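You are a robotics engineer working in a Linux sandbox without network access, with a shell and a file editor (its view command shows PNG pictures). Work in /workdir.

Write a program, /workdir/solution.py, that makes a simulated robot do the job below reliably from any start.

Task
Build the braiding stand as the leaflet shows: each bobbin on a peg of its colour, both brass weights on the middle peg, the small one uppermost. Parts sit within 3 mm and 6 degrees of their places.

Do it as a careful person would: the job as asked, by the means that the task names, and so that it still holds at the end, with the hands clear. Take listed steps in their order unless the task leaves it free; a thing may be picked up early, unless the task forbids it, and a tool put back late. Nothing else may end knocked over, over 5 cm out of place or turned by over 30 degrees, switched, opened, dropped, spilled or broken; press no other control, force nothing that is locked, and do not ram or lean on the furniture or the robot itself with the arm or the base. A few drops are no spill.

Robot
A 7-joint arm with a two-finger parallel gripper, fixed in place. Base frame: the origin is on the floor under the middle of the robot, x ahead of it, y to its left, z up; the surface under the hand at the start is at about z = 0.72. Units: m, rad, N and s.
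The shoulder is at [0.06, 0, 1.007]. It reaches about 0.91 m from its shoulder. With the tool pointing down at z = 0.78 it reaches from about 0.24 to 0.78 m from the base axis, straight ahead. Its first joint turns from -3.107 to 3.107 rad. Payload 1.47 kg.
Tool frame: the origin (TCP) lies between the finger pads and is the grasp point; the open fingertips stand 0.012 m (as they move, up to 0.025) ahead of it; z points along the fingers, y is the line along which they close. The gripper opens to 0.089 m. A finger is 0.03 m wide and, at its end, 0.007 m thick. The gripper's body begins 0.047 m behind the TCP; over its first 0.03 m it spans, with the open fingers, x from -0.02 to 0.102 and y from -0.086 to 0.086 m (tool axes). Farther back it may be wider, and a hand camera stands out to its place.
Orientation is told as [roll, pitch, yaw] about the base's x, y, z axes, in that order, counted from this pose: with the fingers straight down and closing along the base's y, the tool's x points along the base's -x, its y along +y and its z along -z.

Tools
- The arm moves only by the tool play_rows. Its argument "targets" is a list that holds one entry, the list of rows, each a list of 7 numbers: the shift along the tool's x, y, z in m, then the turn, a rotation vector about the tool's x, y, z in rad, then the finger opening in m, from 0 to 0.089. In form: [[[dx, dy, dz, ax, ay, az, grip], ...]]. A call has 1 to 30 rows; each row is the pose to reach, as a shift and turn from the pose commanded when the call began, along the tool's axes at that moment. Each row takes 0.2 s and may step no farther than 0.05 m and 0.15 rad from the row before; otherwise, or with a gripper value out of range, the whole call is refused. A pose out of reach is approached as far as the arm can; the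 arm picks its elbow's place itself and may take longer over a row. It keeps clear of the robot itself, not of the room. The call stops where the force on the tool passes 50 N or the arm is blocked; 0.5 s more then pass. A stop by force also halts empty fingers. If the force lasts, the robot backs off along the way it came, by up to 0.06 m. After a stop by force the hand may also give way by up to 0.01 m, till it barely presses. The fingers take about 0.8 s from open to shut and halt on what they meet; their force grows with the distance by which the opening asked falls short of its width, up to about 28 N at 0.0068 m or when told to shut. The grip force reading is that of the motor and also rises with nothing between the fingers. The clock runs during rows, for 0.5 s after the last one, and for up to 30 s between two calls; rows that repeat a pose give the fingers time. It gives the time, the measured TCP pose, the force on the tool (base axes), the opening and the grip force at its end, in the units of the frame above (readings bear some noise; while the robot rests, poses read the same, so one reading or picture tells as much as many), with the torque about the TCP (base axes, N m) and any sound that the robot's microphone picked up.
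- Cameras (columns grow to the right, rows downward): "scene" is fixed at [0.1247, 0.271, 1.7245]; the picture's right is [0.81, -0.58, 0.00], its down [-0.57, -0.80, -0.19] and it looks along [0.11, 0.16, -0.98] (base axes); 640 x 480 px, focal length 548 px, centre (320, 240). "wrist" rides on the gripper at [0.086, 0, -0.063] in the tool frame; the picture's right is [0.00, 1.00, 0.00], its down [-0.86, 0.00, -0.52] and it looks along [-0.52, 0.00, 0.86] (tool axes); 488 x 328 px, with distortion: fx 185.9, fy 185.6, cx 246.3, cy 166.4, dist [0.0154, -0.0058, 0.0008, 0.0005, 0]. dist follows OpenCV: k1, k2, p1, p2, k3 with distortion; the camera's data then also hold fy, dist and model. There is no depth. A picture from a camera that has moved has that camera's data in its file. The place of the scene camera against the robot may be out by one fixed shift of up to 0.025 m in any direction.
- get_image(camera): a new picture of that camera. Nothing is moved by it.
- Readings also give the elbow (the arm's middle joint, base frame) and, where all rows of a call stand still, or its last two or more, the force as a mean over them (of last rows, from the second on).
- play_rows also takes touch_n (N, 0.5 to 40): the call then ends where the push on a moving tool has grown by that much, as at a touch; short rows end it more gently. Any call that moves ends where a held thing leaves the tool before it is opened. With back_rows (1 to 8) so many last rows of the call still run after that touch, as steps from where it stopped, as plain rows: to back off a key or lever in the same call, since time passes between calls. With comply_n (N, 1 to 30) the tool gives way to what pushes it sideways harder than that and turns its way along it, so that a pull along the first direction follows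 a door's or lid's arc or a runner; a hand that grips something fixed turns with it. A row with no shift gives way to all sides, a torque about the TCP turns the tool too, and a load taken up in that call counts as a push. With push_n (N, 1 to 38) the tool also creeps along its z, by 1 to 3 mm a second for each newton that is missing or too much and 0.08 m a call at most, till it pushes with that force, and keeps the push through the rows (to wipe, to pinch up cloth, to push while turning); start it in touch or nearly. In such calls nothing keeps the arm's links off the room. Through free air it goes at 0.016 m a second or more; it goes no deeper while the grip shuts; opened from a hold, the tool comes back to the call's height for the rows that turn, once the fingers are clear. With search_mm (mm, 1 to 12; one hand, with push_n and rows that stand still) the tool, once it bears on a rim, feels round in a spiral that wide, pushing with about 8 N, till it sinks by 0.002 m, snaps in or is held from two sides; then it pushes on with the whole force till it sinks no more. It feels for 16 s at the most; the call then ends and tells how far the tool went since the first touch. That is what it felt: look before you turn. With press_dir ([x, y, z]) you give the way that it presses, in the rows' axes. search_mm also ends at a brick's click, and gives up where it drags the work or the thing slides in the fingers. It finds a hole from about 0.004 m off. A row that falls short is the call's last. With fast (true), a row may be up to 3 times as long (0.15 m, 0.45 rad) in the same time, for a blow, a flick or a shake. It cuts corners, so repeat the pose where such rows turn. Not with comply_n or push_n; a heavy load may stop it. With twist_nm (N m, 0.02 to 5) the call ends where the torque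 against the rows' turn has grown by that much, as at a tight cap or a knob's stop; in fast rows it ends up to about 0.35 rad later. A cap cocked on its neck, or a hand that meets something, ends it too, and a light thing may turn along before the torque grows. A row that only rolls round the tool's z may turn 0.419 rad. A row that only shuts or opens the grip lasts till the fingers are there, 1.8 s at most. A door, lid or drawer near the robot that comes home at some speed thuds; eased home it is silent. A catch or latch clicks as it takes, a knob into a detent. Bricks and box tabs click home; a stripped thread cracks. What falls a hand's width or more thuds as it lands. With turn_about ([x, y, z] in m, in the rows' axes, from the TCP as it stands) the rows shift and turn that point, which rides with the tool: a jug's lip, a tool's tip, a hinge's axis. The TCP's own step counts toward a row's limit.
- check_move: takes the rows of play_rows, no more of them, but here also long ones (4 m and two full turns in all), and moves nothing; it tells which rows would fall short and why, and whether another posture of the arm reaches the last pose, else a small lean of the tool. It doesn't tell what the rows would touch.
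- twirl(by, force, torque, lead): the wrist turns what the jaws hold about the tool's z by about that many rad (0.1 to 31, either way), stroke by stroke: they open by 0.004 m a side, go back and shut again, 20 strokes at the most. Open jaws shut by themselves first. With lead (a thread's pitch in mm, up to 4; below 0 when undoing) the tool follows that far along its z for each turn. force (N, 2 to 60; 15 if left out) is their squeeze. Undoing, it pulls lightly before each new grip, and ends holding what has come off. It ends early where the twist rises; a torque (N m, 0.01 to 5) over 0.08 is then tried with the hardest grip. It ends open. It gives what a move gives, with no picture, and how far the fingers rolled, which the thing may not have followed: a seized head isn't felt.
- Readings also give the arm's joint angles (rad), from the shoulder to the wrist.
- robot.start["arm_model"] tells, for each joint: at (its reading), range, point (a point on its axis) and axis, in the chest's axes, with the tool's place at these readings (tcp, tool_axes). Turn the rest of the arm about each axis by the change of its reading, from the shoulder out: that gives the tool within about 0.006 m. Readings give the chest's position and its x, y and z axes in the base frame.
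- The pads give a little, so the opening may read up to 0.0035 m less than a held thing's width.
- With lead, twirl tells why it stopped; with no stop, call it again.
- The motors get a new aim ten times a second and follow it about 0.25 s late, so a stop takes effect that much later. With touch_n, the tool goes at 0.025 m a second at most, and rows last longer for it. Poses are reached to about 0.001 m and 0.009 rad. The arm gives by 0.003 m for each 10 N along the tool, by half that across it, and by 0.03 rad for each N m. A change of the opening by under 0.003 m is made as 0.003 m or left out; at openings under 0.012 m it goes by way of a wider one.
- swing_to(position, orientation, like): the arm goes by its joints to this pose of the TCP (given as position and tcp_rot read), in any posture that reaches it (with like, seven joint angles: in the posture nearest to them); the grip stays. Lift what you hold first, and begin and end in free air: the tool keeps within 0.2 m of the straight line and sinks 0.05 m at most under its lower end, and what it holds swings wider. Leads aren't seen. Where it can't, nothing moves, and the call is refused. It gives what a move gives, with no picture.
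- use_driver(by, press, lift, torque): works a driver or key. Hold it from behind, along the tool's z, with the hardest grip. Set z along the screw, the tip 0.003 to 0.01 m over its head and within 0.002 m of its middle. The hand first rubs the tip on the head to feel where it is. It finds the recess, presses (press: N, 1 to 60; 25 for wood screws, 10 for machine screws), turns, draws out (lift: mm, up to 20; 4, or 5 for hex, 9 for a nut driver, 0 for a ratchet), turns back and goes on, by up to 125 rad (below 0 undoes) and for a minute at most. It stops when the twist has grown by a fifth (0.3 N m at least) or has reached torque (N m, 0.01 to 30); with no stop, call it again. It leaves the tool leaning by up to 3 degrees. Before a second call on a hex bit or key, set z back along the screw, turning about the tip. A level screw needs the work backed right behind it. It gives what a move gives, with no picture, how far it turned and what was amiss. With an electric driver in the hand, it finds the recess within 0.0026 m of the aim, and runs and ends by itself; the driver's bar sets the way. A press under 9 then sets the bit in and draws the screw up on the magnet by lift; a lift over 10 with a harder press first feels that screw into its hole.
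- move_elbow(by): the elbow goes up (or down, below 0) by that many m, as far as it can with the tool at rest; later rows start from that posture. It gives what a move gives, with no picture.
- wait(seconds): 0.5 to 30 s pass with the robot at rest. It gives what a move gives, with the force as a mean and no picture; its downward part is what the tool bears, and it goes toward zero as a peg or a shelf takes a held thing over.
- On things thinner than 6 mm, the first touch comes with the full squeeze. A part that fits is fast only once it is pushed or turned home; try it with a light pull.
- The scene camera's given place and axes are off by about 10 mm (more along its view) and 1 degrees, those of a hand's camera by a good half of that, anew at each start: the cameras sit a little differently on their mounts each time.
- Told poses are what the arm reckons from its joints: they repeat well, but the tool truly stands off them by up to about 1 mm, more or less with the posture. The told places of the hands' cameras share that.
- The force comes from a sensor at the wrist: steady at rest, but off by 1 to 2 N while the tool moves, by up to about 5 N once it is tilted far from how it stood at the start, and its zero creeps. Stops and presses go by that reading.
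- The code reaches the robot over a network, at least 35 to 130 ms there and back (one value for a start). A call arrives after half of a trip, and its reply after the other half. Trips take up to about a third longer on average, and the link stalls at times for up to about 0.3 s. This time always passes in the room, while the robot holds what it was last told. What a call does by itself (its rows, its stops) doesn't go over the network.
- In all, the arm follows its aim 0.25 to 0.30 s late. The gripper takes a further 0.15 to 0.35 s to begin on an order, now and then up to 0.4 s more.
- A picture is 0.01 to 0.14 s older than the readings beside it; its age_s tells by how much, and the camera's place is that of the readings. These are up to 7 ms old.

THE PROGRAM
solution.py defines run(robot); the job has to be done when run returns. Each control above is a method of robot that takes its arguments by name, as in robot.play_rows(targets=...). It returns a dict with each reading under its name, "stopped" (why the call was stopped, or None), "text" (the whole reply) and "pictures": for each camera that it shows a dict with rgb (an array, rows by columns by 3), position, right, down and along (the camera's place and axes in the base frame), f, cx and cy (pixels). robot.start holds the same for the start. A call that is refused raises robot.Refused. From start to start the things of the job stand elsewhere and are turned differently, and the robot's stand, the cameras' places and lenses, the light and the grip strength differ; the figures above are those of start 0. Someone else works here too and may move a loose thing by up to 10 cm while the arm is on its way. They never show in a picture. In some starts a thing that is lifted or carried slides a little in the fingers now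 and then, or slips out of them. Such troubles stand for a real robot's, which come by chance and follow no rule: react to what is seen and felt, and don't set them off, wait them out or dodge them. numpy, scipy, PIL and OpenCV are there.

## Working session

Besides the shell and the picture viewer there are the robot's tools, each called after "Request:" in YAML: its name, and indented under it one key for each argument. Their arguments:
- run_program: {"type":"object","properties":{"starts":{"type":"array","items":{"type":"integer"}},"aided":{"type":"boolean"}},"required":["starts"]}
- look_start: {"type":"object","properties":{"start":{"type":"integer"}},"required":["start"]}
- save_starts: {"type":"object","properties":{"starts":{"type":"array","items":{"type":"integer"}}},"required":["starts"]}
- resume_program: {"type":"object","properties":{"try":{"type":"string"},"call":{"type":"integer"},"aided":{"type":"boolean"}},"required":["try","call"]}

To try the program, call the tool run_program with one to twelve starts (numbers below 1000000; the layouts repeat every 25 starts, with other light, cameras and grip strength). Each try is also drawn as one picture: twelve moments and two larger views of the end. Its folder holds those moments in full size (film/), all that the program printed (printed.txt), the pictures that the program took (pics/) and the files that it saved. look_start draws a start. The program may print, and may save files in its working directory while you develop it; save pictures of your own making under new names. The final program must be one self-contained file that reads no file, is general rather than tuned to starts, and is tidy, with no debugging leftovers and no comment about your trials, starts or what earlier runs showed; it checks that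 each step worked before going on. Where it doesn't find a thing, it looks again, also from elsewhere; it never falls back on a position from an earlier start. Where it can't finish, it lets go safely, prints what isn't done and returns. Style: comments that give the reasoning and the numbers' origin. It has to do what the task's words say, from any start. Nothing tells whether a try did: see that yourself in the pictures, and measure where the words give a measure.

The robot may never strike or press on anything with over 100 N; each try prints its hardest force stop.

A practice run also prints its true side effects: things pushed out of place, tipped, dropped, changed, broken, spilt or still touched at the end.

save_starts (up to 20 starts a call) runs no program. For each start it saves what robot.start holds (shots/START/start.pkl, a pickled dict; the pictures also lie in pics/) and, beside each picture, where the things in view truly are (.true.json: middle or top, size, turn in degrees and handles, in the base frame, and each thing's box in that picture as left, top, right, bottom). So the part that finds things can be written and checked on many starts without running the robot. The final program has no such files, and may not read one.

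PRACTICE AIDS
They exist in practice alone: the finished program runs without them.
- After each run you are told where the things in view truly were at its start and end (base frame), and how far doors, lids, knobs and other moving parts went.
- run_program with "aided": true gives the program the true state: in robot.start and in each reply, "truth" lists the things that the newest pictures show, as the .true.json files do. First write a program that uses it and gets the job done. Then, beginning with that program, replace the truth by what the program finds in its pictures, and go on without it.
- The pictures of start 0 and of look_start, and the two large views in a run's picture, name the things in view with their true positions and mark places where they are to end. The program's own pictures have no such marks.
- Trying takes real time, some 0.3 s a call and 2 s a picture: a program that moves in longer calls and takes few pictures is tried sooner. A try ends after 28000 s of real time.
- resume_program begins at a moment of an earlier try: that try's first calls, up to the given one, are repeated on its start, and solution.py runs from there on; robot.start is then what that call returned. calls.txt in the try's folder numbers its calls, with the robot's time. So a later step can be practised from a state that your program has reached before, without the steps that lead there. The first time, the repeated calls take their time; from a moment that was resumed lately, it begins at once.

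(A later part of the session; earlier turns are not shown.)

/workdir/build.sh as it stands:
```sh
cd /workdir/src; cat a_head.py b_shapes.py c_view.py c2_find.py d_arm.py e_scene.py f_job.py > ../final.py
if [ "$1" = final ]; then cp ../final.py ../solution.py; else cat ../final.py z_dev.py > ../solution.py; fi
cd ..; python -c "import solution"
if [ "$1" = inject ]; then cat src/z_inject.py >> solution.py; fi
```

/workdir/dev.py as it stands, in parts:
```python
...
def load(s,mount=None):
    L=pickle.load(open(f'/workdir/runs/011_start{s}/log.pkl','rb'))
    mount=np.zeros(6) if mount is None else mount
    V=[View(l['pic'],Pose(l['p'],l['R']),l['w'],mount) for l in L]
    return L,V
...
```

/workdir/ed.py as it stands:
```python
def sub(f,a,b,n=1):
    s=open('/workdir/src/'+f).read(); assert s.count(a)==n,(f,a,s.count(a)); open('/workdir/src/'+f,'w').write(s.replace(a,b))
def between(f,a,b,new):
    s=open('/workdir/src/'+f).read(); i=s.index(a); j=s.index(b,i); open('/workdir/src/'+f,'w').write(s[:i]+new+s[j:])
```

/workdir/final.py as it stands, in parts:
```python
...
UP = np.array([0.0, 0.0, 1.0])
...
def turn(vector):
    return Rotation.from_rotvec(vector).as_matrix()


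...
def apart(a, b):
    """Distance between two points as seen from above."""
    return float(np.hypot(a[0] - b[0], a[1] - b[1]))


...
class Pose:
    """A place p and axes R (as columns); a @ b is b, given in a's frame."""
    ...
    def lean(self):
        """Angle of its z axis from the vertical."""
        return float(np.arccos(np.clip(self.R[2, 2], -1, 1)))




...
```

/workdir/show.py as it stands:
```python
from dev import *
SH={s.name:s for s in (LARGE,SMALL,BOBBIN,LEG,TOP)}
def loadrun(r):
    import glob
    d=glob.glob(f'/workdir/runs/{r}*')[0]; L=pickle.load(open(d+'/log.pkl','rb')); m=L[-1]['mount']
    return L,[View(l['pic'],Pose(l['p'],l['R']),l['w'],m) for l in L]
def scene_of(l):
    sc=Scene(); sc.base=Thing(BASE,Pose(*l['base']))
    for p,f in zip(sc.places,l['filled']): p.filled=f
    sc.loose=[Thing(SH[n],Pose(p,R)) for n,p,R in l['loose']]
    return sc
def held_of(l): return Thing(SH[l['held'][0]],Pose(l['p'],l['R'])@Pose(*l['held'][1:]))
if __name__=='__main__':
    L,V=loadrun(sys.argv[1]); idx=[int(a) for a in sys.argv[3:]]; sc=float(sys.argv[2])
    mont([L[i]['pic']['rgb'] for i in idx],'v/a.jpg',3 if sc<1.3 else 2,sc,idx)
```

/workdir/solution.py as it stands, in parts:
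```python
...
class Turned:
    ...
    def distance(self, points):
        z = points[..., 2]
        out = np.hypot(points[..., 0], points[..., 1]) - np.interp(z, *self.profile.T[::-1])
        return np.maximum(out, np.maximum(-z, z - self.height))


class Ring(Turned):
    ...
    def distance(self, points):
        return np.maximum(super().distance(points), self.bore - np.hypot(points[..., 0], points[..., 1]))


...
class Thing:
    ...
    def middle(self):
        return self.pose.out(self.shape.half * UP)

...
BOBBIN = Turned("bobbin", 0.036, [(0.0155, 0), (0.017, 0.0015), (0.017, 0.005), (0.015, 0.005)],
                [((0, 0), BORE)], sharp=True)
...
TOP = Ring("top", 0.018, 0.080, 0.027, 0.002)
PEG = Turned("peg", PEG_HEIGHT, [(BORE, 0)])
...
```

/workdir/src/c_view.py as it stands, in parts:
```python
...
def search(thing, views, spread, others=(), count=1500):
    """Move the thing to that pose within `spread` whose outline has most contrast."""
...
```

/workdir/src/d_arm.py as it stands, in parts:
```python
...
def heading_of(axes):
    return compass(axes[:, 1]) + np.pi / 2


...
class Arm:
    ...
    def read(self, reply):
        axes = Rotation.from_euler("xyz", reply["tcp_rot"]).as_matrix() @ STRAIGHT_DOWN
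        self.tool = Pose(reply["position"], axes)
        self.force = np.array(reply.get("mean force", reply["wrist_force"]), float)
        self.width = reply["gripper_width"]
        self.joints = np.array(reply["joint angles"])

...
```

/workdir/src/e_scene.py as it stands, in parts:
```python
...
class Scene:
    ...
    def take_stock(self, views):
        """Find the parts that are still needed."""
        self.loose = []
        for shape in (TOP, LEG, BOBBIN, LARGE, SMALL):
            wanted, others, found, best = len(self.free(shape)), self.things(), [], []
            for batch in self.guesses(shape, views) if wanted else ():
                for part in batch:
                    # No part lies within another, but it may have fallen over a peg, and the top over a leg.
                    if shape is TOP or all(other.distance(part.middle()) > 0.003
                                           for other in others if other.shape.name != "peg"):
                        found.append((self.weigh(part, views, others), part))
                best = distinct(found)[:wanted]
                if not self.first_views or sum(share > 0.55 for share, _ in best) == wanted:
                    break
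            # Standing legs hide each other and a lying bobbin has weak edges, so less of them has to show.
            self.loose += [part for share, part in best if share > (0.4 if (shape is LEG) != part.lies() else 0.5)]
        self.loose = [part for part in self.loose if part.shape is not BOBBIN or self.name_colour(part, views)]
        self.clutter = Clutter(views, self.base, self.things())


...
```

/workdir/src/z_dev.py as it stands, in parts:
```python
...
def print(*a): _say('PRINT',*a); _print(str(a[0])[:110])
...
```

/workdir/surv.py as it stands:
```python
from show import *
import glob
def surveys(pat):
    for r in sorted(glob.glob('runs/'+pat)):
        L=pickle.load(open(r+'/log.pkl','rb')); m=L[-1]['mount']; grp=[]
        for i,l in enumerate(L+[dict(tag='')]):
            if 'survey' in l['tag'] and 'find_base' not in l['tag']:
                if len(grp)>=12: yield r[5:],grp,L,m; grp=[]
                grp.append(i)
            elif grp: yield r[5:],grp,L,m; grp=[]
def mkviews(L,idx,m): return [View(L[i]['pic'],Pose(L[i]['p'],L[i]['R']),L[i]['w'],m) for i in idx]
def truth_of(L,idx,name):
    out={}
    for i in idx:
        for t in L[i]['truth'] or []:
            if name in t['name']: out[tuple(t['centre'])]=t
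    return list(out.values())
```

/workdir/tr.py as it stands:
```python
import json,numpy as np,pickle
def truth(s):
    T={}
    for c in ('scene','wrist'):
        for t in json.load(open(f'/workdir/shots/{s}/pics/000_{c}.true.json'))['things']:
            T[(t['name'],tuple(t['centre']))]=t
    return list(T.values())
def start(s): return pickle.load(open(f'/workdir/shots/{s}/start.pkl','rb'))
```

Request:
run_program:
  starts: [3,11,16,20,23,33]
  aided: true

```text
start 3: the program ran to its end; ended at 926 s after 481 calls; force stops 0; side effects: none; picture: runs/023_start3/film.png
truly, at the start (base frame, m): braiding stand base middle [0.518, 0.089, 0.747], turned -78.0 degrees; large counterweight middle [0.333, 0.011, 0.726], turned -100.0 degrees; small counterweight middle [0.363, -0.078, 0.726], turned -161.0 degrees; red braiding bobbin middle [0.579, -0.236, 0.738], turned 79.0 degrees; red braiding bobbin middle [0.316, 0.083, 0.738], turned 52.0 degrees; yellow braiding bobbin middle [0.528, -0.157, 0.738], turned 120.0 degrees; yellow braiding bobbin middle [0.308, -0.191, 0.738], turned 127.0 degrees; blue braiding bobbin middle [0.369, -0.177, 0.738], turned 20.0 degrees; blue braiding bobbin middle [0.533, -0.088, 0.738], turned 44.0 degrees; green braiding bobbin middle [0.405, -0.257, 0.738], turned 111.0 degrees; green braiding bobbin middle [0.459, -0.128, 0.738], turned -92.0 degrees; braiding stand leg middle [0.501, 0.322, 0.821], turned -91.0 degrees; braiding stand leg middle [0.561, 0.321, 0.821], turned -91.0 degrees; braiding stand leg middle [0.499, 0.254, 0.821], turned -91.0 degrees; braiding stand leg middle [0.559, 0.253, 0.821], turned -91.0 degrees; braiding stand top middle [0.282, 0.333, 0.742], turned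 105.0 degrees
truly, at the end (base frame, m): braiding stand base middle [0.518, 0.089, 0.747], turned -78.0 degrees; red braiding bobbin middle [0.436, 0.103, 0.762], turned 42.0 degrees; red braiding bobbin middle [0.448, 0.044, 0.762], turned -106.0 degrees; yellow braiding bobbin middle [0.506, 0.007, 0.762], turned 149.0 degrees; blue braiding bobbin middle [0.601, 0.076, 0.762], turned 62.0 degrees; blue braiding bobbin middle [0.588, 0.135, 0.762], turned -14.0 degrees; green braiding bobbin middle [0.532, 0.172, 0.762], turned -151.0 degrees; green braiding bobbin middle [0.473, 0.159, 0.762], turned -83.0 degrees; braiding stand leg middle [0.568, 0.057, 0.819], turned -157.0 degrees; braiding stand leg middle [0.551, 0.139, 0.819], turned -109.0 degrees; braiding stand leg middle [0.469, 0.122, 0.819], turned -38.0 degrees; braiding stand leg middle [0.486, 0.039, 0.819], turned -109.0 degrees; braiding stand top middle [0.518, 0.09, 0.903], turned 102.0 degrees; leg block middle [0.53, 0.287, 0.733], turned -91.0 degrees; leaflet middle [0.8, 0.046, 0.853], turned -96.0 degrees; rest block middle [0.315, 0.296, 0.727], turned -79.0 degrees
Looking again: INJECTED drop
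Looking again: the bobbin is not where it was
Looking again: INJECTED drop
Looking again: INJECTED drop
Looking again: INJECTED drop
The stand is built.

start 11: the program ran to its end; ended at 852 s after 432 calls; force stops 0; side effects: none; picture: runs/023_start11/film.png
truly, at the start (base frame, m): braiding stand base middle [0.463, 0.36, 0.747], turned -129.0 degrees; large counterweight middle [0.673, 0.249, 0.726], turned 85.0 degrees; small counterweight middle [0.348, 0.232, 0.726], turned -130.0 degrees; red braiding bobbin middle [0.704, 0.322, 0.738], turned -30.0 degrees; red braiding bobbin middle [0.615, 0.031, 0.738], turned 63.0 degrees; yellow braiding bobbin middle [0.477, 0.01, 0.738], turned 165.0 degrees; yellow braiding bobbin middle [0.769, 0.183, 0.738], turned 4.0 degrees; blue braiding bobbin middle [0.453, 0.096, 0.738], turned 84.0 degrees; blue braiding bobbin middle [0.492, 0.164, 0.738], turned 23.0 degrees; green braiding bobbin middle [0.559, 0.238, 0.738], turned -112.0 degrees; green braiding bobbin middle [0.696, 0.109, 0.738], turned 40.0 degrees; braiding stand leg middle [0.297, 0.62, 0.821], turned -53.0 degrees; braiding stand leg middle [0.345, 0.655, 0.821], turned -53.0 degrees; braiding stand leg middle [0.338, 0.565, 0.821], turned -53.0 degrees; braiding stand leg middle [0.386, 0.601, 0.821], turned -53.0 degrees; braiding stand top middle [0.233, 0.468, 0.743], turned 48.0 degrees
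truly, at the end (base frame, m): braiding stand base middle [0.463, 0.36, 0.747], turned -129.0 degrees; large counterweight middle [0.463, 0.36, 0.75], turned 31.0 degrees; small counterweight middle [0.463, 0.36, 0.763], turned -37.0 degrees; red braiding bobbin middle [0.384, 0.386, 0.762], turned 30.0 degrees; red braiding bobbin middle [0.423, 0.433, 0.762], turned 104.0 degrees; yellow braiding bobbin middle [0.437, 0.281, 0.762], turned 86.0 degrees; yellow braiding bobbin middle [0.391, 0.319, 0.762], turned -6.0 degrees; blue braiding bobbin middle [0.543, 0.334, 0.762], turned 14.0 degrees; green braiding bobbin middle [0.536, 0.402, 0.762], turned 115.0 degrees; green braiding bobbin middle [0.49, 0.44, 0.762], turned 80.0 degrees; braiding stand leg middle [0.404, 0.355, 0.819], turned -117.0 degrees; braiding stand leg middle [0.458, 0.419, 0.819], turned -73.0 degrees; braiding stand leg middle [0.523, 0.366, 0.819], turned 56.0 degrees; braiding stand leg middle [0.469, 0.301, 0.819], turned -73.0 degrees; braiding stand top middle [0.464, 0.361, 0.903], turned 50.0 degrees; leaflet middle [0.721, 0.519, 0.853], turned -40.0 degrees
Looking again: INJECTED drop
Looking again: INJECTED drop
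Looking again: INJECTED drop
Looking again: the base is not where it was
Looking again: INJECTED drop
The stand is built.

start 16: the program ran to its end; ended at 1742 s after 554 calls; force stops 0; side effects: none; picture: runs/023_start16/film.png
truly, at the start (base frame, m): braiding stand base middle [0.534, -0.027, 0.747], turned -84.0 degrees; large counterweight middle [0.509, 0.311, 0.726], turned 4.0 degrees; small counterweight middle [0.408, -0.235, 0.726], turned -99.0 degrees; red braiding bobbin middle [0.567, -0.235, 0.738], turned 111.0 degrees; red braiding bobbin middle [0.495, -0.284, 0.738], turned -35.0 degrees; yellow braiding bobbin middle [0.472, -0.18, 0.738], turned 10.0 degrees; yellow braiding bobbin middle [0.32, -0.013, 0.738], turned 77.0 degrees; blue braiding bobbin middle [0.623, -0.311, 0.738], turned -60.0 degrees; blue braiding bobbin middle [0.281, -0.142, 0.738], turned 99.0 degrees; green braiding bobbin middle [0.662, -0.252, 0.738], turned -13.0 degrees; green braiding bobbin middle [0.344, -0.274, 0.738], turned 174.0 degrees; braiding stand leg middle [0.51, 0.232, 0.821], turned -85.0 degrees; braiding stand leg middle [0.57, 0.237, 0.821], turned -85.0 degrees; braiding stand leg middle [0.517, 0.164, 0.821], turned -85.0 degrees; braiding stand leg middle [0.576, 0.17, 0.821], turned -85.0 degrees; braiding stand top middle [0.338, 0.245, 0.74], turned 36.0 degrees
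truly, at the end (base frame, m): braiding stand base middle [0.534, -0.027, 0.747], turned -84.0 degrees; large counterweight middle [0.534, -0.027, 0.75], turned 0.0 degrees; small counterweight middle [0.534, -0.027, 0.763], turned -83.0 degrees; red braiding bobbin middle [0.453, -0.006, 0.762], turned 130.0 degrees; red braiding bobbin middle [0.46, -0.065, 0.762], turned -53.0 degrees; yellow braiding bobbin middle [0.572, -0.101, 0.762], turned 96.0 degrees; yellow braiding bobbin middle [0.513, -0.108, 0.762], turned -177.0 degrees; blue braiding bobbin middle [0.608, 0.012, 0.762], turned -83.0 degrees; green braiding bobbin middle [0.496, 0.047, 0.762], turned 103.0 degrees; green braiding bobbin middle [0.556, 0.054, 0.762], turned -100.0 degrees; braiding stand leg middle [0.51, 0.232, 0.821], turned -85.0 degrees; braiding stand leg middle [0.57, 0.237, 0.821], turned -85.0 degrees; braiding stand leg middle [0.517, 0.164, 0.821], turned -85.0 degrees; braiding stand leg middle [0.576, 0.17, 0.821], turned -85.0 degrees; braiding stand top middle [0.338, 0.245, 0.74], turned 36.0 degrees; swift peg middle [0.458, 0.5, 0.783], turned -90.0 degrees
Looking again: INJECTED drop
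Looking again: stopped in row 3: the held thing left the tool
Looking again: stopped in row 5: the held thing left the tool
Looking again: INJECTED drop
Looking again: no bobbin is in sight
Looking again: no bobbin is in sight
Looking again: no bobbin is in sight
Looking again: no bobbin is in sight
Looking again: no bobbin is in sight
Looking again: no bobbin is in sight
Looking again: no bobbin is in sight
Not fitted: 1 x bobbin, 4 x leg, 1 x top

start 20: the program ran to its end; ended at 882 s after 455 calls; force stops 0; side effects: none; picture: runs/023_start20/film.png
truly, at the start (base frame, m): braiding stand base middle [0.448, 0.038, 0.747], turned -91.0 degrees; large counterweight middle [0.467, 0.234, 0.726], turned 113.0 degrees; small counterweight middle [0.284, -0.076, 0.726], turned 55.0 degrees; red braiding bobbin middle [0.411, -0.167, 0.738], turned -23.0 degrees; red braiding bobbin middle [0.284, -0.015, 0.738], turned 71.0 degrees; yellow braiding bobbin middle [0.299, -0.179, 0.738], turned 131.0 degrees; yellow braiding bobbin middle [0.295, 0.054, 0.738], turned 120.0 degrees; blue braiding bobbin middle [0.511, -0.297, 0.738], turned -145.0 degrees; blue braiding bobbin middle [0.39, -0.272, 0.738], turned 173.0 degrees; green braiding bobbin middle [0.598, -0.165, 0.738], turned 79.0 degrees; green braiding bobbin middle [0.607, -0.042, 0.738], turned -46.0 degrees; braiding stand leg middle [0.54, 0.261, 0.821], turned -78.0 degrees; braiding stand leg middle [0.599, 0.273, 0.821], turned -78.0 degrees; braiding stand leg middle [0.554, 0.195, 0.821], turned -78.0 degrees; braiding stand leg middle [0.613, 0.207, 0.821], turned -78.0 degrees; braiding stand top middle [0.294, 0.291, 0.74], turned -72.0 degrees
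truly, at the end (base frame, m): braiding stand base middle [0.448, 0.038, 0.747], turned -91.0 degrees; red braiding bobbin middle [0.371, 0.069, 0.762], turned 73.0 degrees; red braiding bobbin middle [0.37, 0.01, 0.762], turned -99.0 degrees; yellow braiding bobbin middle [0.477, -0.041, 0.762], turned 150.0 degrees; yellow braiding bobbin middle [0.417, -0.039, 0.762], turned -141.0 degrees; blue braiding bobbin middle [0.527, 0.066, 0.762], turned -106.0 degrees; blue braiding bobbin middle [0.526, 0.006, 0.762], turned -138.0 degrees; green braiding bobbin middle [0.42, 0.117, 0.762], turned -161.0 degrees; braiding stand leg middle [0.49, -0.005, 0.819], turned -61.0 degrees; braiding stand leg middle [0.407, 0.081, 0.819], turned -109.0 degrees; braiding stand leg middle [0.491, 0.079, 0.819], turned 114.0 degrees; braiding stand leg middle [0.406, -0.003, 0.819], turned -129.0 degrees; braiding stand top middle [0.448, 0.038, 0.903], turned 179.0 degrees; leaflet middle [0.773, -0.089, 0.853], turned -91.0 degrees; leg block middle [0.576, 0.234, 0.733], turned -78.0 degrees; rest block middle [0.357, 0.253, 0.727], turned -59.0 degrees
Looking again: INJECTED drop
Looking again: INJECTED drop
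Looking again: INJECTED drop
Looking again: the fingers met something beside the leg
Looking again: INJECTED drop
The stand is built.

start 23: the program ran to its end; ended at 796 s after 433 calls; force stops 0; side effects: none; picture: runs/023_start23/film.png
truly, at the start (base frame, m): braiding stand base middle [0.301, 0.412, 0.747], turned -45.0 degrees; large counterweight middle [0.37, 0.157, 0.726], turned 171.0 degrees; small counterweight middle [0.398, 0.566, 0.726], turned 13.0 degrees; red braiding bobbin middle [0.431, 0.092, 0.738], turned 42.0 degrees; red braiding bobbin middle [0.422, 0.205, 0.738], turned 78.0 degrees; yellow braiding bobbin middle [0.587, 0.181, 0.738], turned 163.0 degrees; yellow braiding bobbin middle [0.521, 0.202, 0.738], turned 78.0 degrees; blue braiding bobbin middle [0.48, 0.315, 0.738], turned -126.0 degrees; blue braiding bobbin middle [0.353, 0.249, 0.738], turned -46.0 degrees; green braiding bobbin middle [0.29, 0.2, 0.738], turned 146.0 degrees; green braiding bobbin middle [0.558, 0.33, 0.738], turned 87.0 degrees; braiding stand leg middle [0.147, 0.661, 0.821], turned -50.0 degrees; braiding stand leg middle [0.193, 0.7, 0.821], turned -50.0 degrees; braiding stand leg middle [0.191, 0.609, 0.821], turned -50.0 degrees; braiding stand leg middle [0.237, 0.648, 0.821], turned -50.0 degrees; braiding stand top middle [0.012, 0.517, 0.743], turned 96.0 degrees
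truly, at the end (base frame, m): braiding stand base middle [0.301, 0.413, 0.747], turned -45.0 degrees; red braiding bobbin middle [0.267, 0.336, 0.762], turned 46.0 degrees; yellow braiding bobbin middle [0.335, 0.336, 0.762], turned -172.0 degrees; yellow braiding bobbin middle [0.378, 0.378, 0.762], turned 112.0 degrees; blue braiding bobbin middle [0.335, 0.489, 0.762], turned -101.0 degrees; blue braiding bobbin middle [0.378, 0.447, 0.762], turned 71.0 degrees; green braiding bobbin middle [0.267, 0.489, 0.762], turned 61.0 degrees; green braiding bobbin middle [0.225, 0.447, 0.762], turned -158.0 degrees; braiding stand leg middle [0.301, 0.472, 0.819], turned -109.0 degrees; braiding stand leg middle [0.242, 0.413, 0.819], turned -85.0 degrees; braiding stand leg middle [0.301, 0.353, 0.819], turned 42.0 degrees; braiding stand leg middle [0.36, 0.413, 0.819], turned -65.0 degrees; braiding stand top middle [0.301, 0.413, 0.903], turned 45.0 degrees; leg block middle [0.192, 0.655, 0.733], turned -50.0 degrees; rest block middle [0.045, 0.519, 0.727], turned -41.0 degrees; leaflet middle [0.557, 0.612, 0.853], turned -47.0 degrees
Looking again: INJECTED drop
Looking again: INJECTED drop
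Looking again: the bobbin is not where it was
Looking again: INJECTED drop
Looking again: INJECTED drop
The stand is built.

start 33: the program ran to its end; ended at 1014 s after 506 calls; force stops 0; side effects: none; picture: runs/023_start33/film.png
truly, at the start (base frame, m): braiding stand base middle [0.377, 0.361, 0.747], turned -45.0 degrees; large counterweight middle [0.222, 0.285, 0.726], turned -75.0 degrees; small counterweight middle [0.434, 0.095, 0.726], turned -39.0 degrees; red braiding bobbin middle [0.49, 0.16, 0.738], turned 43.0 degrees; red braiding bobbin middle [0.286, 0.21, 0.738], turned -95.0 degrees; yellow braiding bobbin middle [0.635, 0.273, 0.738], turned -113.0 degrees; yellow braiding bobbin middle [0.486, 0.462, 0.738], turned 7.0 degrees; blue braiding bobbin middle [0.366, 0.146, 0.738], turned 143.0 degrees; blue braiding bobbin middle [0.474, 0.256, 0.738], turned 167.0 degrees; green braiding bobbin middle [0.569, 0.228, 0.738], turned 170.0 degrees; green braiding bobbin middle [0.529, 0.303, 0.738], turned 90.0 degrees; braiding stand leg middle [0.197, 0.64, 0.821], turned -52.0 degrees; braiding stand leg middle [0.244, 0.677, 0.821], turned -52.0 degrees; braiding stand leg middle [0.239, 0.587, 0.821], turned -52.0 degrees; braiding stand leg middle [0.286, 0.624, 0.821], turned -52.0 degrees; braiding stand top middle [0.1, 0.464, 0.741], turned 145.0 degrees
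truly, at the end (base frame, m): braiding stand base middle [0.376, 0.36, 0.747], turned -45.0 degrees; red braiding bobbin middle [0.3, 0.325, 0.762], turned 78.0 degrees; red braiding bobbin middle [0.342, 0.283, 0.762], turned 130.0 degrees; yellow braiding bobbin middle [0.41, 0.284, 0.762], turned -129.0 degrees; yellow braiding bobbin middle [0.452, 0.326, 0.762], turned 2.0 degrees; blue braiding bobbin middle [0.452, 0.393, 0.762], turned 168.0 degrees; blue braiding bobbin middle [0.41, 0.436, 0.762], turned 38.0 degrees; green braiding bobbin middle [0.3, 0.394, 0.762], turned -148.0 degrees; green braiding bobbin middle [0.343, 0.436, 0.762], turned 165.0 degrees; braiding stand leg middle [0.317, 0.36, 0.819], turned -34.0 degrees; braiding stand leg middle [0.376, 0.419, 0.819], turned -77.0 degrees; braiding stand leg middle [0.376, 0.3, 0.819], turned -127.0 degrees; braiding stand leg middle [0.435, 0.359, 0.819], turned -78.0 degrees; braiding stand top middle [0.376, 0.36, 0.903], turned 135.0 degrees; rest block middle [0.124, 0.409, 0.727], turned -47.0 degrees; leaflet middle [0.561, 0.632, 0.853], turned -51.0 degrees
Looking again: the large weight is not where it was
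Looking again: INJECTED drop
Looking again: the fingers didn't close on the large weight
Looking again: INJECTED drop
Looking again: it found no way there; nothing moved
Looking again: INJECTED drop
Looking again: INJECTED drop
The stand is built.
```

```bash
cd /workdir; grep -nE "PICK|STOCK|PRINT" runs/023_start16/dev.txt | sed -n '10,19p' | cut -c1-300; n=$(grep -n "INJECTED" runs/023_start16/dev.txt | sed -n 2p | cut -d: -f1); sed -n "$((n-6)),$((n+1))p" runs/023_start16/dev.txt | cut -c1-170; echo; grep -B7 -A4 "found no way" runs/023_start33/dev.txt | cut -c1-220; echo; grep -B8 "didn't close" runs/023_start33/dev.txt | cut -c1-200; echo; grep -B8 "base is not" runs/023_start11/dev.txt | cut -c1-200
```

```text
222: 273.9 PRINT Looking again: stopped in row 3: the held thing left the tool
244: 310.9 STOCK [('top', 0.338, 0.246), ('leg', 0.517, 0.165), ('leg', 0.577, 0.17), ('leg', 0.57, 0.238), ('leg', 0.511, 0.232), ('bob', 0.473, -0.18), ('bob', 0.32, -0.012), ('bob', 0.496, -0.284), ('bob', 0.28, -0.142), ('bobL', 0.568, -0.263, 0.737), ('bob', 0.343, -0.274)]
245: 310.9 ==== PICK bobbin [496.3, -283.6, 720.0] r 0.52
258: 358.3 PRINT Looking again: stopped in row 5: the held thing left the tool
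280: 394.4 STOCK [('top', 0.338, 0.246), ('leg', 0.577, 0.171), ('leg', 0.517, 0.165), ('leg', 0.57, 0.238), ('leg', 0.511, 0.232), ('bob', 0.473, -0.18), ('bob', 0.32, -0.012), ('bob', 0.343, -0.274), ('bob', 0.28, -0.142), ('bobL', 0.617, -0.247, 0.737), ('bobL', 0.577, -0.172, 0.737)]
281: 394.4 ==== PICK bobbin [472.6, -180.0, 720.0] r 0.45
318: 455.5 ==== PICK bobbin [343.4, -274.3, 720.0] r 0.39
353: 481.6 ==== PICK bobbin [280.4, -141.6, 720.0] r 0.26
368: 499.5 PRINT Looking again: INJECTED drop
390: 536.9 STOCK [('top', 0.338, 0.246), ('leg', 0.577, 0.171), ('leg', 0.517, 0.165), ('leg', 0.571, 0.238), ('leg', 0.511, 0.232), ('bob', 0.32, -0.012), ('bobL', 0.617, -0.247, 0.737), ('bobL', 0.577, -0.172, 0.737)]
 492.6 #224 1 set_grip<pick [281.6, -139.5, 749.4] F [0.2, 0.7, 0.2] w 33.6 q6 0.46  
 494.0 #225 4 shift<pick [281.3, -138.5, 794.8] F [0.1, 0.9, -0.8] w 33.6 q6 0.58  
 495.2 #226 3 travel<put [281.7, -138.7, 839.8] F [0.9, 0.5, -0.5] w 33.6 q [-0.5, -0.5, 0.3, 2.9, -0.4, 0.8, 1.9]  
 496.6 #227 1 set_grip<travel [281.7, -138.7, 839.8] F [0.9, 0.3, -0.0] w 53.6 q [-0.5, -0.5, 0.3, 2.9, -0.4, 0.8, 1.9]  
 497.9 #228 3 travel<put [281.7, -138.7, 839.8] F [0.9, 0.3, 0.1] w 53.6 q [-0.5, -0.5, 0.3, 2.9, -0.4, 0.8, 1.9]  
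 499.5 #229 1 set_grip<travel [281.7, -138.7, 839.8] F [0.9, 0.3, 0.1] w 0.0 q [-0.5, -0.5, 0.3, 2.9, -0.4, 0.8, 1.9]  
 499.5 PRINT Looking again: INJECTED drop
 500.7 #230 1 set_grip<release<put_back [281.7, -138.7, 839.8] F [0.9, 0.3, 0.1] w 12.0 q6 0.76  

 619.2 #300 PIC 100 look<follow<pick
 619.2      fit bobbin locate 0.48 moved [0.3, 0.0, 0.0] turn [-0.0, 0.0, 0.0]
 621.2 #301 1 set_grip<pick [287.2, 207.1, 749.5] F [-1.2, -0.1, -0.2] w 32.5 q6 0.49  
 622.6 #302 4 shift<pick [286.5, 207.0, 794.3] F [-1.2, -0.2, -1.2] w 32.5 q6 0.81  
 626.0 #303 27 travel<put [305.6, 231.3, 869.7] F [-0.6, 0.5, -1.4] w 32.5 q [3.1, 0.8, -2.2, 2.9, 1.2, 0.7, -1.1] row 12 (row 12: the arm would meet the robot's body; short by 0.006 m and 0.157   
 626.8 #304 6 shift<rise_to<unwind [305.7, 231.3, 869.8] F [-0.6, 0.4, -1.5] w 32.5 q6 0.72 row 1 (row 1: the arm would meet the robot's body; short by 0.025 m and 0.0 rad)  
 629.2 #305 9 reach<unwind [388.6, 308.0, 1110.5] F [-0.4, 0.4, -1.4] w 32.5 q6 1.28  
 629.2 PRINT Looking again: it found no way there; nothing moved
 630.2 #306 2 shift<rise_to<put_back [388.4, 307.8, 1140.6] F [-0.6, 0.3, -1.5] w 32.5 q6 1.35  
 635.2 #307 22 travel<set_down [285.8, 207.8, 784.1] F [-1.2, 0.0, -0.8] w 32.5 q [2.5, 0.6, -1.8, 2.8, 1.4, 0.9, -2.3]  
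 638.6 #308 17 shift<set_down<put_back [285.4, 208.4, 749.9] F [-0.9, -0.1, 0.0] w 32.5 q6 0.84 STOP stopped in row 14: the force on the tool changed by as much as was ask 
 640.0 #309 1 set_grip<release<set_down [285.4, 208.4, 749.9] F [-1.2, -0.0, -0.1] w 44.8 q6 0.84  

 228.2 #80 PIC 32 look<follow<pick
 228.2      fit large weight locate 0.39 moved [0.0, -0.2, -0.0] turn [-0.0, -0.0, -0.0]
 229.1 #81 1 reach<pick [452.3, 321.8, 822.8] F [-0.7, 0.3, 0.1] w 57.7 q6 0.41  
 231.7 #82 5 shift<pick [452.7, 322.1, 773.8] F [-1.0, 0.1, -0.1] w 57.7 q6 0.32  
 231.7 #83 PIC 33 look<follow<pick
 231.7      fit large weight locate 0.38 moved [-0.0, -0.6, -0.0] turn [-0.0, -0.0, -0.0]
 232.6 #84 1 reach<pick [451.7, 319.9, 772.9] F [-0.7, 0.3, -0.1] w 57.7 q6 0.31  
 234.2 #85 1 set_grip<pick [451.9, 319.7, 773.1] F [-1.1, -0.0, 0.2] w 8.0 q6 0.31  
 234.2 PRINT Looking again: the fingers didn't close on the large weight

 578.7 #291 12 travel<put [502.8, 371.6, 918.6] F [-0.5, 0.0, -0.3] w 18.7 q [0.8, 0.3, 0.2, 2.1, -1.6, 1.0, 2.3]  
 578.7 #292 PIC 94 look<measure<line_up<put
 578.7      true held - believed [1.1, -1.3, 0.7] tilt 179 braiding stand leg
 578.7      fit leg measure_held 0.76 moved [0.4, -1.8, 0.6] turn [-6.1, 8.2, -0.0]
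 578.7      fit leg measure_held 0.79 moved [1.2, -1.9, -4.0] turn [-7.2, 4.0, -0.0]
 578.7      fit leg measure_held 0.76 moved [3.7, -2.3, -1.3] turn [-10.8, -19.5, 0.2]
 578.7      held change [1.7, -0.6, 0.6] [-7.4, 7.1, -0.0]
 578.7      fit base follow_base 0.0 moved [4.1, 0.3, 0.0] turn [0.0, -0.0, -32.6]
 578.7 PRINT Looking again: the base is not where it was
```

View /workdir/runs/023_start16/film.png

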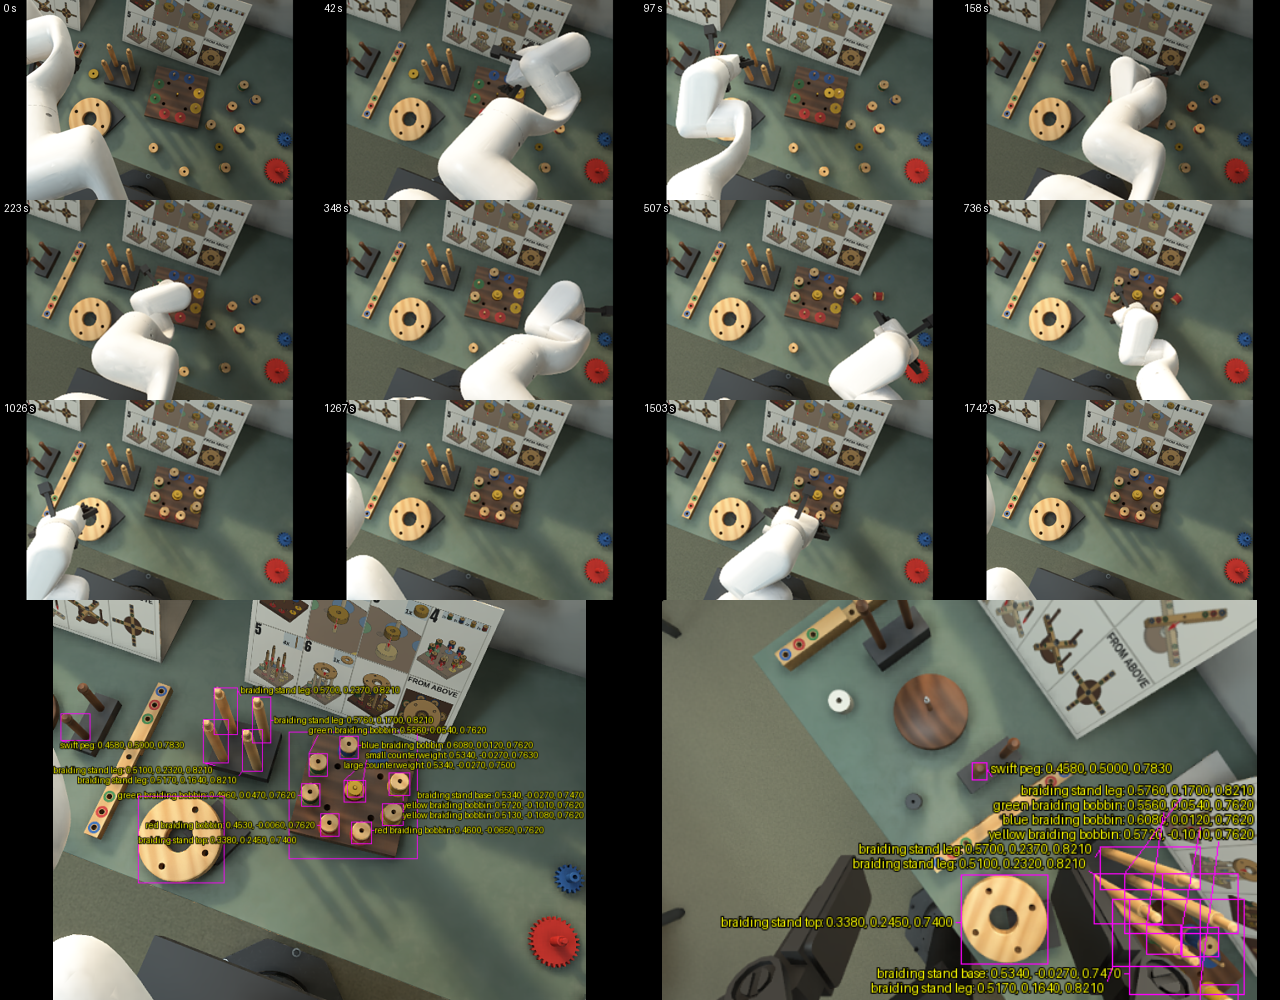

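```bash
cd /workdir && cat > t38.py <<'E'
from surv import *
import re
for d in sorted(glob.glob('runs/01[3-9]_*')+glob.glob('runs/023_*')):
    T=open(d+'/dev.txt').read().split('\n')
    if not any('PRINT' in l and 'left the tool' in l for l in T): continue
    L=pickle.load(open(d+'/log.pkl','rb')); cur=None; pic=0
    for k,l in enumerate(T):
        m=re.search(r'==== PICK (\w+)',l)
        if m: cur=m.group(1)
        m=re.search(r'PIC (\d+) (.*)',l)
        if m and 'follow' in m.group(2): pic=int(m.group(1))
        if 'PRINT' in l and 'left the tool' in l and cur=='bobbin':
            pos=np.array(eval(re.search(r'\[.*?\]',T[k-1]).group(0)))/1e3
            nx=[int(re.search(r'PIC (\d+)',x).group(1)) for x in T[k:k+40] if 'PIC ' in x][:9]
            if not nx: continue
            prev=[i for i in range(pic+1)]
            before={}
            for i in prev[-60:]:
                for t in L[i]['truth'] or []:
                    if 'bobbin' in t['name']: before[tuple(np.round(t['centre'],2)[:2])]=t
            new=[t for t in truth_of(L,nx,'bobbin') if t['centre'][2]<.75 and (t['tilt']>45 and t['tilt']<135 or min(apart(t['centre'],b['centre']) for b in before.values())>.003)]
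            R=L[pic]['R']; h=heading_of(R); A=turn(h*UP)
            new=sorted(new,key=lambda t:apart(t['centre'],pos))[:1]
            print(d[5:],'tilt %.2f'%(np.pi-Pose(pos,R).lean()),'rise %.0f'%((pos[2]-L[pic]['p'][2])*1e3),'moved %.0f'%(apart(pos,L[pic]['p'])*1e3),[(np.round((np.array(t['centre'])-pos)@A*1e3)[:2].tolist(),t['tilt']) for t in new])
E
python t38.py
```

```text
013_start1 tilt 0.40 rise 46 moved 1 []
014_start14 tilt 0.40 rise 90 moved 49 [([-25.0, -5.0], 90)]
014_start15 tilt 0.40 rise 69 moved 162 [([28.0, -75.0], 90)]
014_start6 tilt 0.40 rise 45 moved 0 []
014_start6 tilt 0.40 rise 45 moved 1 [([9.0, 5.0], 0)]
014_start9 tilt 0.40 rise 45 moved 1 [([43.0, -0.0], 90)]
014_start9 tilt 0.40 rise 44 moved 1 [([4.0, 9.0], 0)]Traceback (most recent call last):
  File "/workdir/t38.py", line 4, in <module>
    T=open(d+'/dev.txt').read().split('\n')
      ~~~~^^^^^^^^^^^^^^
FileNotFoundError: [Errno 2] No such file or directory: 'runs/015_start11/dev.txt'
```

```bash
cd /workdir && sed -i "s/glob.glob('runs\/01\[3-9\]_\*')/glob.glob('runs\/01[6-9]_*')/" t38.py && python t38.py; python - <<'E'
from tr import *
import numpy as np
# nearest bobbin to robot per layout
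for s in range(25):
    try: T=truth(s)
    except Exception as e: print(e); break
    T=T if isinstance(T,list) else list(T.values())
    try: print(s,[round(t['centre'][0],2) for t in sorted([t for t in T if 'bobbin' in t['name']],key=lambda t:t['centre'][0])[:2]],end='; ')
    except Exception as e: print(e); break
E
```

```text
016_start10 tilt 0.40 rise 52 moved 3 [([-34.0, 22.0], 90)]
016_start14 tilt 0.25 rise 71 moved 53 [([25.0, -17.0], 90)]
016_start9 tilt 0.40 rise 70 moved 132 [([38.0, -77.0], 90)]
016_start9 tilt 0.32 rise 43 moved 134 [([42.0, -23.0], 90)]
017_start22 tilt 0.40 rise 45 moved 0 []
017_start22 tilt 0.25 rise 91 moved 67 [([29.0, -49.0], 90)]
017_start22 tilt 0.26 rise 45 moved 1 [([1.0, 2.0], 0)]
017_start22 tilt 0.42 rise -2 moved 3 [([-35.0, -4.0], 0)]
017_start50 tilt 0.40 rise 92 moved 133 [([-17.0, -97.0], 90)]
017_start50 tilt 0.42 rise -10 moved 3 [([-14.0, 25.0], 90)]
017_start50 tilt 0.42 rise -10 moved 3 [([-7.0, 37.0], 90)]
019_start2 tilt 0.25 rise 71 moved 70 [([29.0, -45.0], 0)]
019_start23 tilt 0.39 rise 45 moved 0 []
023_start16 tilt 0.40 rise 91 moved 3 [([-2.0, -29.0], 90)]
023_start16 tilt 0.40 rise 120 moved 6 [([16.0, 124.0], 90)]
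0 [0.21, 0.26]; 1 [0.36, 0.37]; 2 [0.3, 0.31]; 3 [0.31, 0.32]; 4 [0.42, 0.45]; 5 [0.26, 0.3]; 6 [0.39, 0.45]; 7 [0.33, 0.35]; 8 [0.29, 0.37]; 9 [0.34, 0.39]; 10 [0.51, 0.52]; 11 [0.45, 0.48]; 12 [0.32, 0.35]; 13 [0.32, 0.33]; 14 [0.33, 0.43]; 15 [0.29, 0.29]; 16 [0.28, 0.32]; 17 [0.26, 0.38]; 18 [0.36, 0.44]; 19 [0.29, 0.31]; 20 [0.28, 0.29]; 21 [0.43, 0.45]; 22 [0.45, 0.49]; 23 [0.29, 0.35]; 24 [0.26, 0.48]; 
```

```bash
cd /workdir && n=$(grep -n "found no way" runs/023_start33/dev.txt | cut -d: -f1); sed -n "$((n-75)),$((n+60))p" runs/023_start33/dev.txt | grep -E " q \[|PICK|swing" | sed -E 's/ F \[[^]]*\]//' | cut -c1-150; grep -c swing_to runs/023_*/dev.txt
```

```text
 588.6 ==== PICK bobbin [364.8, 144.6, 720.0] r 0.34
 591.7 #280 12 travel<pick [364.3, 143.4, 804.3] w 51.4 q [1.2, -0.3, -0.9, 2.9, 0.5, 0.3, -1.6]  
 602.1 #287 15 travel<put [453.3, 390.2, 819.1] w 33.6 q [1.5, 0.7, -1.0, 2.0, 1.2, 1.0, -1.9]  
 612.1 ==== PICK bobbin [285.2, 208.7, 720.0] r 0.31
 615.7 #296 14 travel<pick [285.1, 207.3, 805.7] w 51.4 q [2.7, 0.6, -2.0, 2.8, 1.3, 0.9, -2.2]  
 626.0 #303 27 travel<put [305.6, 231.3, 869.7] w 32.5 q [3.1, 0.8, -2.2, 2.9, 1.2, 0.7, -1.1] row 12 (row 12: the arm would meet the robot's body; sh
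 635.2 #307 22 travel<set_down [285.8, 207.8, 784.1] w 32.5 q [2.5, 0.6, -1.8, 2.8, 1.4, 0.9, -2.3]  
 647.4 #311 25 travel<view_from [497.1, 110.6, 1030.2] w 88.9 q [2.2, 0.9, -2.2, 2.4, 1.0, 0.9, -0.7]  
 651.3 #313 14 travel<view_from [358.0, 337.4, 1030.1] w 88.9 q [3.0, 0.7, -2.3, 2.4, 0.9, 0.8, -0.6]  
 657.9 #317 swing_to unwind<view_from<survey [358.4, 336.7, 1109.7] w 88.9 q [0.8, -0.5, 0.0, 2.3, 0.0, 0.8, -0.0]  
 661.7 #318 16 travel<view_from [114.8, 447.1, 1029.4] w 88.9 q [1.2, -0.5, 0.3, 2.5, 0.2, 0.6, -0.2]  
 664.4 #320 10 travel<view_from [217.5, 558.6, 1031.2] w 88.9 q [1.0, -0.0, 0.3, 2.1, -0.0, 0.5, -0.0]  
 667.6 #322 13 travel<view_from [443.3, 432.2, 1028.8] w 88.9 q [0.7, -0.0, 0.1, 2.1, 0.0, 0.5, -0.0]  
 670.9 #324 13 travel<view_from [594.8, 224.8, 1031.0] w 88.9 q [0.5, -0.0, -0.1, 2.1, -0.0, 0.5, -0.0]  
 674.8 #326 16 travel<survey [354.8, 379.5, 989.1] w 88.9 q [0.8, 0.1, 0.3, 1.9, -0.5, 1.3, 2.0]  
 679.9 #328 22 travel<survey [356.9, 335.0, 989.6] w 88.9 q [0.9, -0.1, -0.0, 2.1, 0.0, 1.2, -0.0]  
 685.0 #330 22 travel<survey [399.0, 339.2, 990.4] w 88.9 q [0.8, 0.1, -0.2, 1.9, 0.5, 1.3, -2.0]  
 685.0 ==== PICK bobbin [283.4, 209.9, 720.0] r 0.31
 713.8 #332 17 travel<pick [283.2, 208.2, 804.9] w 51.4 q [1.0, -0.3, -0.4, 2.9, 0.7, 0.4, -1.8]  
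 726.1 #339 27 travel<put [340.8, 282.5, 820.3] w 32.5 q [-0.7, -0.6, 1.7, 2.5, 0.4, 0.6, 1.3]  
runs/023_start11/dev.txt:1
runs/023_start16/dev.txt:1
runs/023_start20/dev.txt:1
runs/023_start23/dev.txt:0
runs/023_start3/dev.txt:1
runs/023_start33/dev.txt:2
```

```bash
cd /workdir && cat > t39.py <<'E'
import glob,re,numpy as np
A=[];
for d in sorted(glob.glob('runs/01[7-9]_*')+glob.glob('runs/023_*')):
    prev=None
    for l in open(d+'/dev.txt'):
        m=re.search(r'travel<(pick|put) (\[.*?\]).* q (\[.*?\])(.*)',l)
        if m:
            p=np.array(eval(m.group(2)))/1e3; q=eval(m.group(3)); dv=q[0]-np.arctan2(p[1],p[0]-.06)
            if m.group(1)=='pick': prev=dv; A.append(abs(dv))
            elif 'row' in m.group(4): print(d[5:],'after pick dev',round(prev,2),m.group(4)[:70])
A=np.array(A); print(len(A),[(t,int((A>t).sum())) for t in (1,1.3,1.5,1.7,2)])
E
python t39.py
```

```text
017_start22 after pick dev -0.83  STOP stopped in row 3: the held thing left the tool; the commanded po
017_start22 after pick dev 0.35  STOP stopped in row 10: the held thing left the tool; the commanded p
017_start50 after pick dev -1.17  STOP stopped in row 5: the held thing left the tool; the commanded po
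017_start50 after pick dev -1.03  STOP stopped in row 8: the held thing left the tool; the commanded po
019_start2 after pick dev 0.15  STOP stopped in row 6: the held thing left the tool; the commanded po
023_start16 after pick dev 0.43  STOP stopped in row 3: the held thing left the tool; the commanded po
023_start16 after pick dev 0.48  STOP stopped in row 5: the held thing left the tool; the commanded po
023_start33 after pick dev 1.96  row 12 (row 12: the arm would meet the robot's body; short by 0.006 m
521 [(1, 173), (1.3, 140), (1.5, 127), (1.7, 118), (2, 102)]
```

```bash
cd /workdir && cat > t39.py <<'E'
import glob,re,numpy as np
for d in sorted(glob.glob('runs/017_*')+glob.glob('runs/019_*')+glob.glob('runs/023_*')):
    A=[]
    for l in open(d+'/dev.txt'):
        m=re.search(r'travel<(pick) (\[.*?\]).* q (\[.*?\])(.*)',l)
        if m:
            p=np.array(eval(m.group(2)))/1e3; q=eval(m.group(3)); A.append('%.1f'%(q[0]-np.arctan2(p[1],p[0]-.06)))
        if 'swing_to' in l: A.append('|')
    print(d[5:],' '.join(A))
E
python t39.py
```

```text
017_start10 -1.2 -1.9 -2.8 -2.5 -2.4 -2.1 -2.1 -2.5 -2.4 -2.4 -2.6 -2.8 -2.6 -2.8 -2.6
017_start11 0.3 2.0 2.6 2.4 2.3 | 0.2 0.6 -0.4 -0.1 -1.0 -0.9 -0.8 -2.5 -2.4 -0.6 -2.5 -2.5 -2.5 -2.5 -2.5 -2.5 -2.5
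017_start21 -0.8 -0.9 -0.2 -0.3 0.1 -0.0 -0.2 0.0 -1.2 -1.3 -1.3 -0.7 -0.5 -0.6 -0.3 -0.8
017_start22 -0.6 -0.8 -0.5 -0.7 -0.6 -0.4 -0.8 -0.3 0.2 -0.2 0.7 0.4 0.4 0.0 -0.1 -0.1 -0.2 -0.2 -0.2 -0.0 -0.0 -0.7 -0.5 -0.7 -0.6 -0.8
017_start23 0.2 -2.9 -2.2 -2.0 -2.2 -2.4 -1.9 -1.7 -1.8 -2.1 -1.1 -0.9 -0.9 -0.8 -1.1
017_start33 -0.8 -0.9 -1.4 -2.6 -2.7 -2.3 -2.4 -2.7 -2.3 -2.4 -2.4 -2.0 -2.2 -2.7 -2.6 -2.7 -2.7 -2.6
017_start39 -0.7 -0.8 -1.5 -2.8 -2.8 -2.4 -2.0 -2.4 -1.3 -2.1 -2.1 -2.5 -2.6 -2.4 -2.6 -2.4
017_start50 -1.2 -0.8 -1.0 -0.9 -1.0 -2.6 -2.0 -2.2 -2.1 -1.5 -0.9 -0.2 0.3 | 0.1 | 0.1 -0.0 -0.4 -0.3 -0.4 -0.3 -0.6
019_start11 0.3 2.0 | 0.1 0.0 0.3 0.1 0.6 1.1 0.2 0.3 0.3 0.3 0.4 -0.2 -0.2 0.2 | 0.2 0.5 0.5
019_start13 -0.5 -0.5 0.2 -2.5 -2.1 -2.1 -1.0 -1.1 | 0.2 -0.1 -0.1 -1.2 -1.2 -0.7 -0.8 0.2 -0.6 -0.6 0.1 0.0 0.5 0.7 0.5 1.3
019_start19 0.6 -0.5 0.8 1.1 1.4 1.4 | -0.5 -0.7 -0.4 -0.8 -0.0 0.2 0.2 -0.2 1.0 1.0 1.8 2.0 2.1 | 0.7 2.4
019_start2 -0.2 -0.3 0.9 0.0 0.2 0.7 0.2 0.0 -0.1 0.2 -0.0 0.0 0.7 0.3 0.1 0.5 -0.3 -0.3 -0.5 -0.6
019_start23 0.2 -2.9 -2.2 | 0.3 0.3 -0.1 0.2 0.2 -0.1 0.8 0.5 0.5 1.3 0.9 -0.1 -0.0 0.4 0.5 1.0 1.1
019_start39 -0.8 -0.1 -0.4 -0.6 -0.2 -1.2 -1.1 -1.5 -1.6 -1.8 -1.5 0.2 -1.0 -0.8 -0.5 -0.5 -0.5 -0.6 0.2
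023_start11 0.3 0.2 1.9 | 0.1 0.0 0.3 0.2 0.5 0.2 0.7 1.1 0.1 -0.4 -0.1 -0.1 -0.1 -0.1 -0.1 -0.1 -0.0
023_start16 -0.2 -0.2 0.5 0.8 0.4 0.4 0.4 0.5 0.3 0.3 0.2 -0.0 -0.4 -0.5 2.7 2.5 2.6 2.5 |
023_start20 -0.3 1.6 0.8 2.6 2.4 | 0.3 1.0 0.0 1.0 0.9 -0.1 0.7 -0.2 0.6 2.5 1.8 1.7 1.9 1.9 1.8
023_start23 0.1 -0.4 -0.5 0.0 -0.1 -0.2 -0.3 -0.4 -0.3 -0.4 0.2 -0.6 -1.2 -0.9 -0.2 -0.8 -0.2 -0.3 -0.4 -0.4 -0.2 -0.4 -0.6
023_start3 0.2 -0.2 -0.6 -1.0 | 0.1 -0.5 0.2 -0.1 0.1 0.1 -0.0 0.2 0.3 0.6 0.6 0.3 -0.8 -1.0 -0.6 -0.2 -0.3 -0.2 -0.4 -0.6
023_start33 -0.8 -0.9 -0.2 0.0 -0.6 -0.3 0.7 0.5 0.4 0.7 0.2 0.2 0.7 0.8 2.0 | 0.2 -2.4 | 0.1 0.2 -0.1 0.3 0.3 0.3
```

```bash
cd /workdir && python - <<'E'
from ed import *
sub('e_scene.py','''                    # No part lies within another, but it may have fallen over a peg, and the top over a leg.
                    if shape is TOP or all(other.distance(part.middle()) > 0.003
                                           for other in others if other.shape.name != "peg"):
''','''                    # No part lies within another, but a bobbin may have fallen over a peg, and the
                    # top over a leg.  (A yellow disc with its peg would pass for a weight.)
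                    if shape is TOP or all(other.distance(part.middle()) > 0.003
                                           for other in others if (shape, other.shape) != (BOBBIN, PEG)):
''')
E
sh build.sh; tail -3 solution.py | cut -c1-80
```

```text
    finally:
        _say('REAL',round(_time.time()-_T0),'CPU',round(_time.process_time()))
        open('dev.txt','w').write('\n'.join(_TXT)+'\n'); _pk.dump(_LOG,open('log
```

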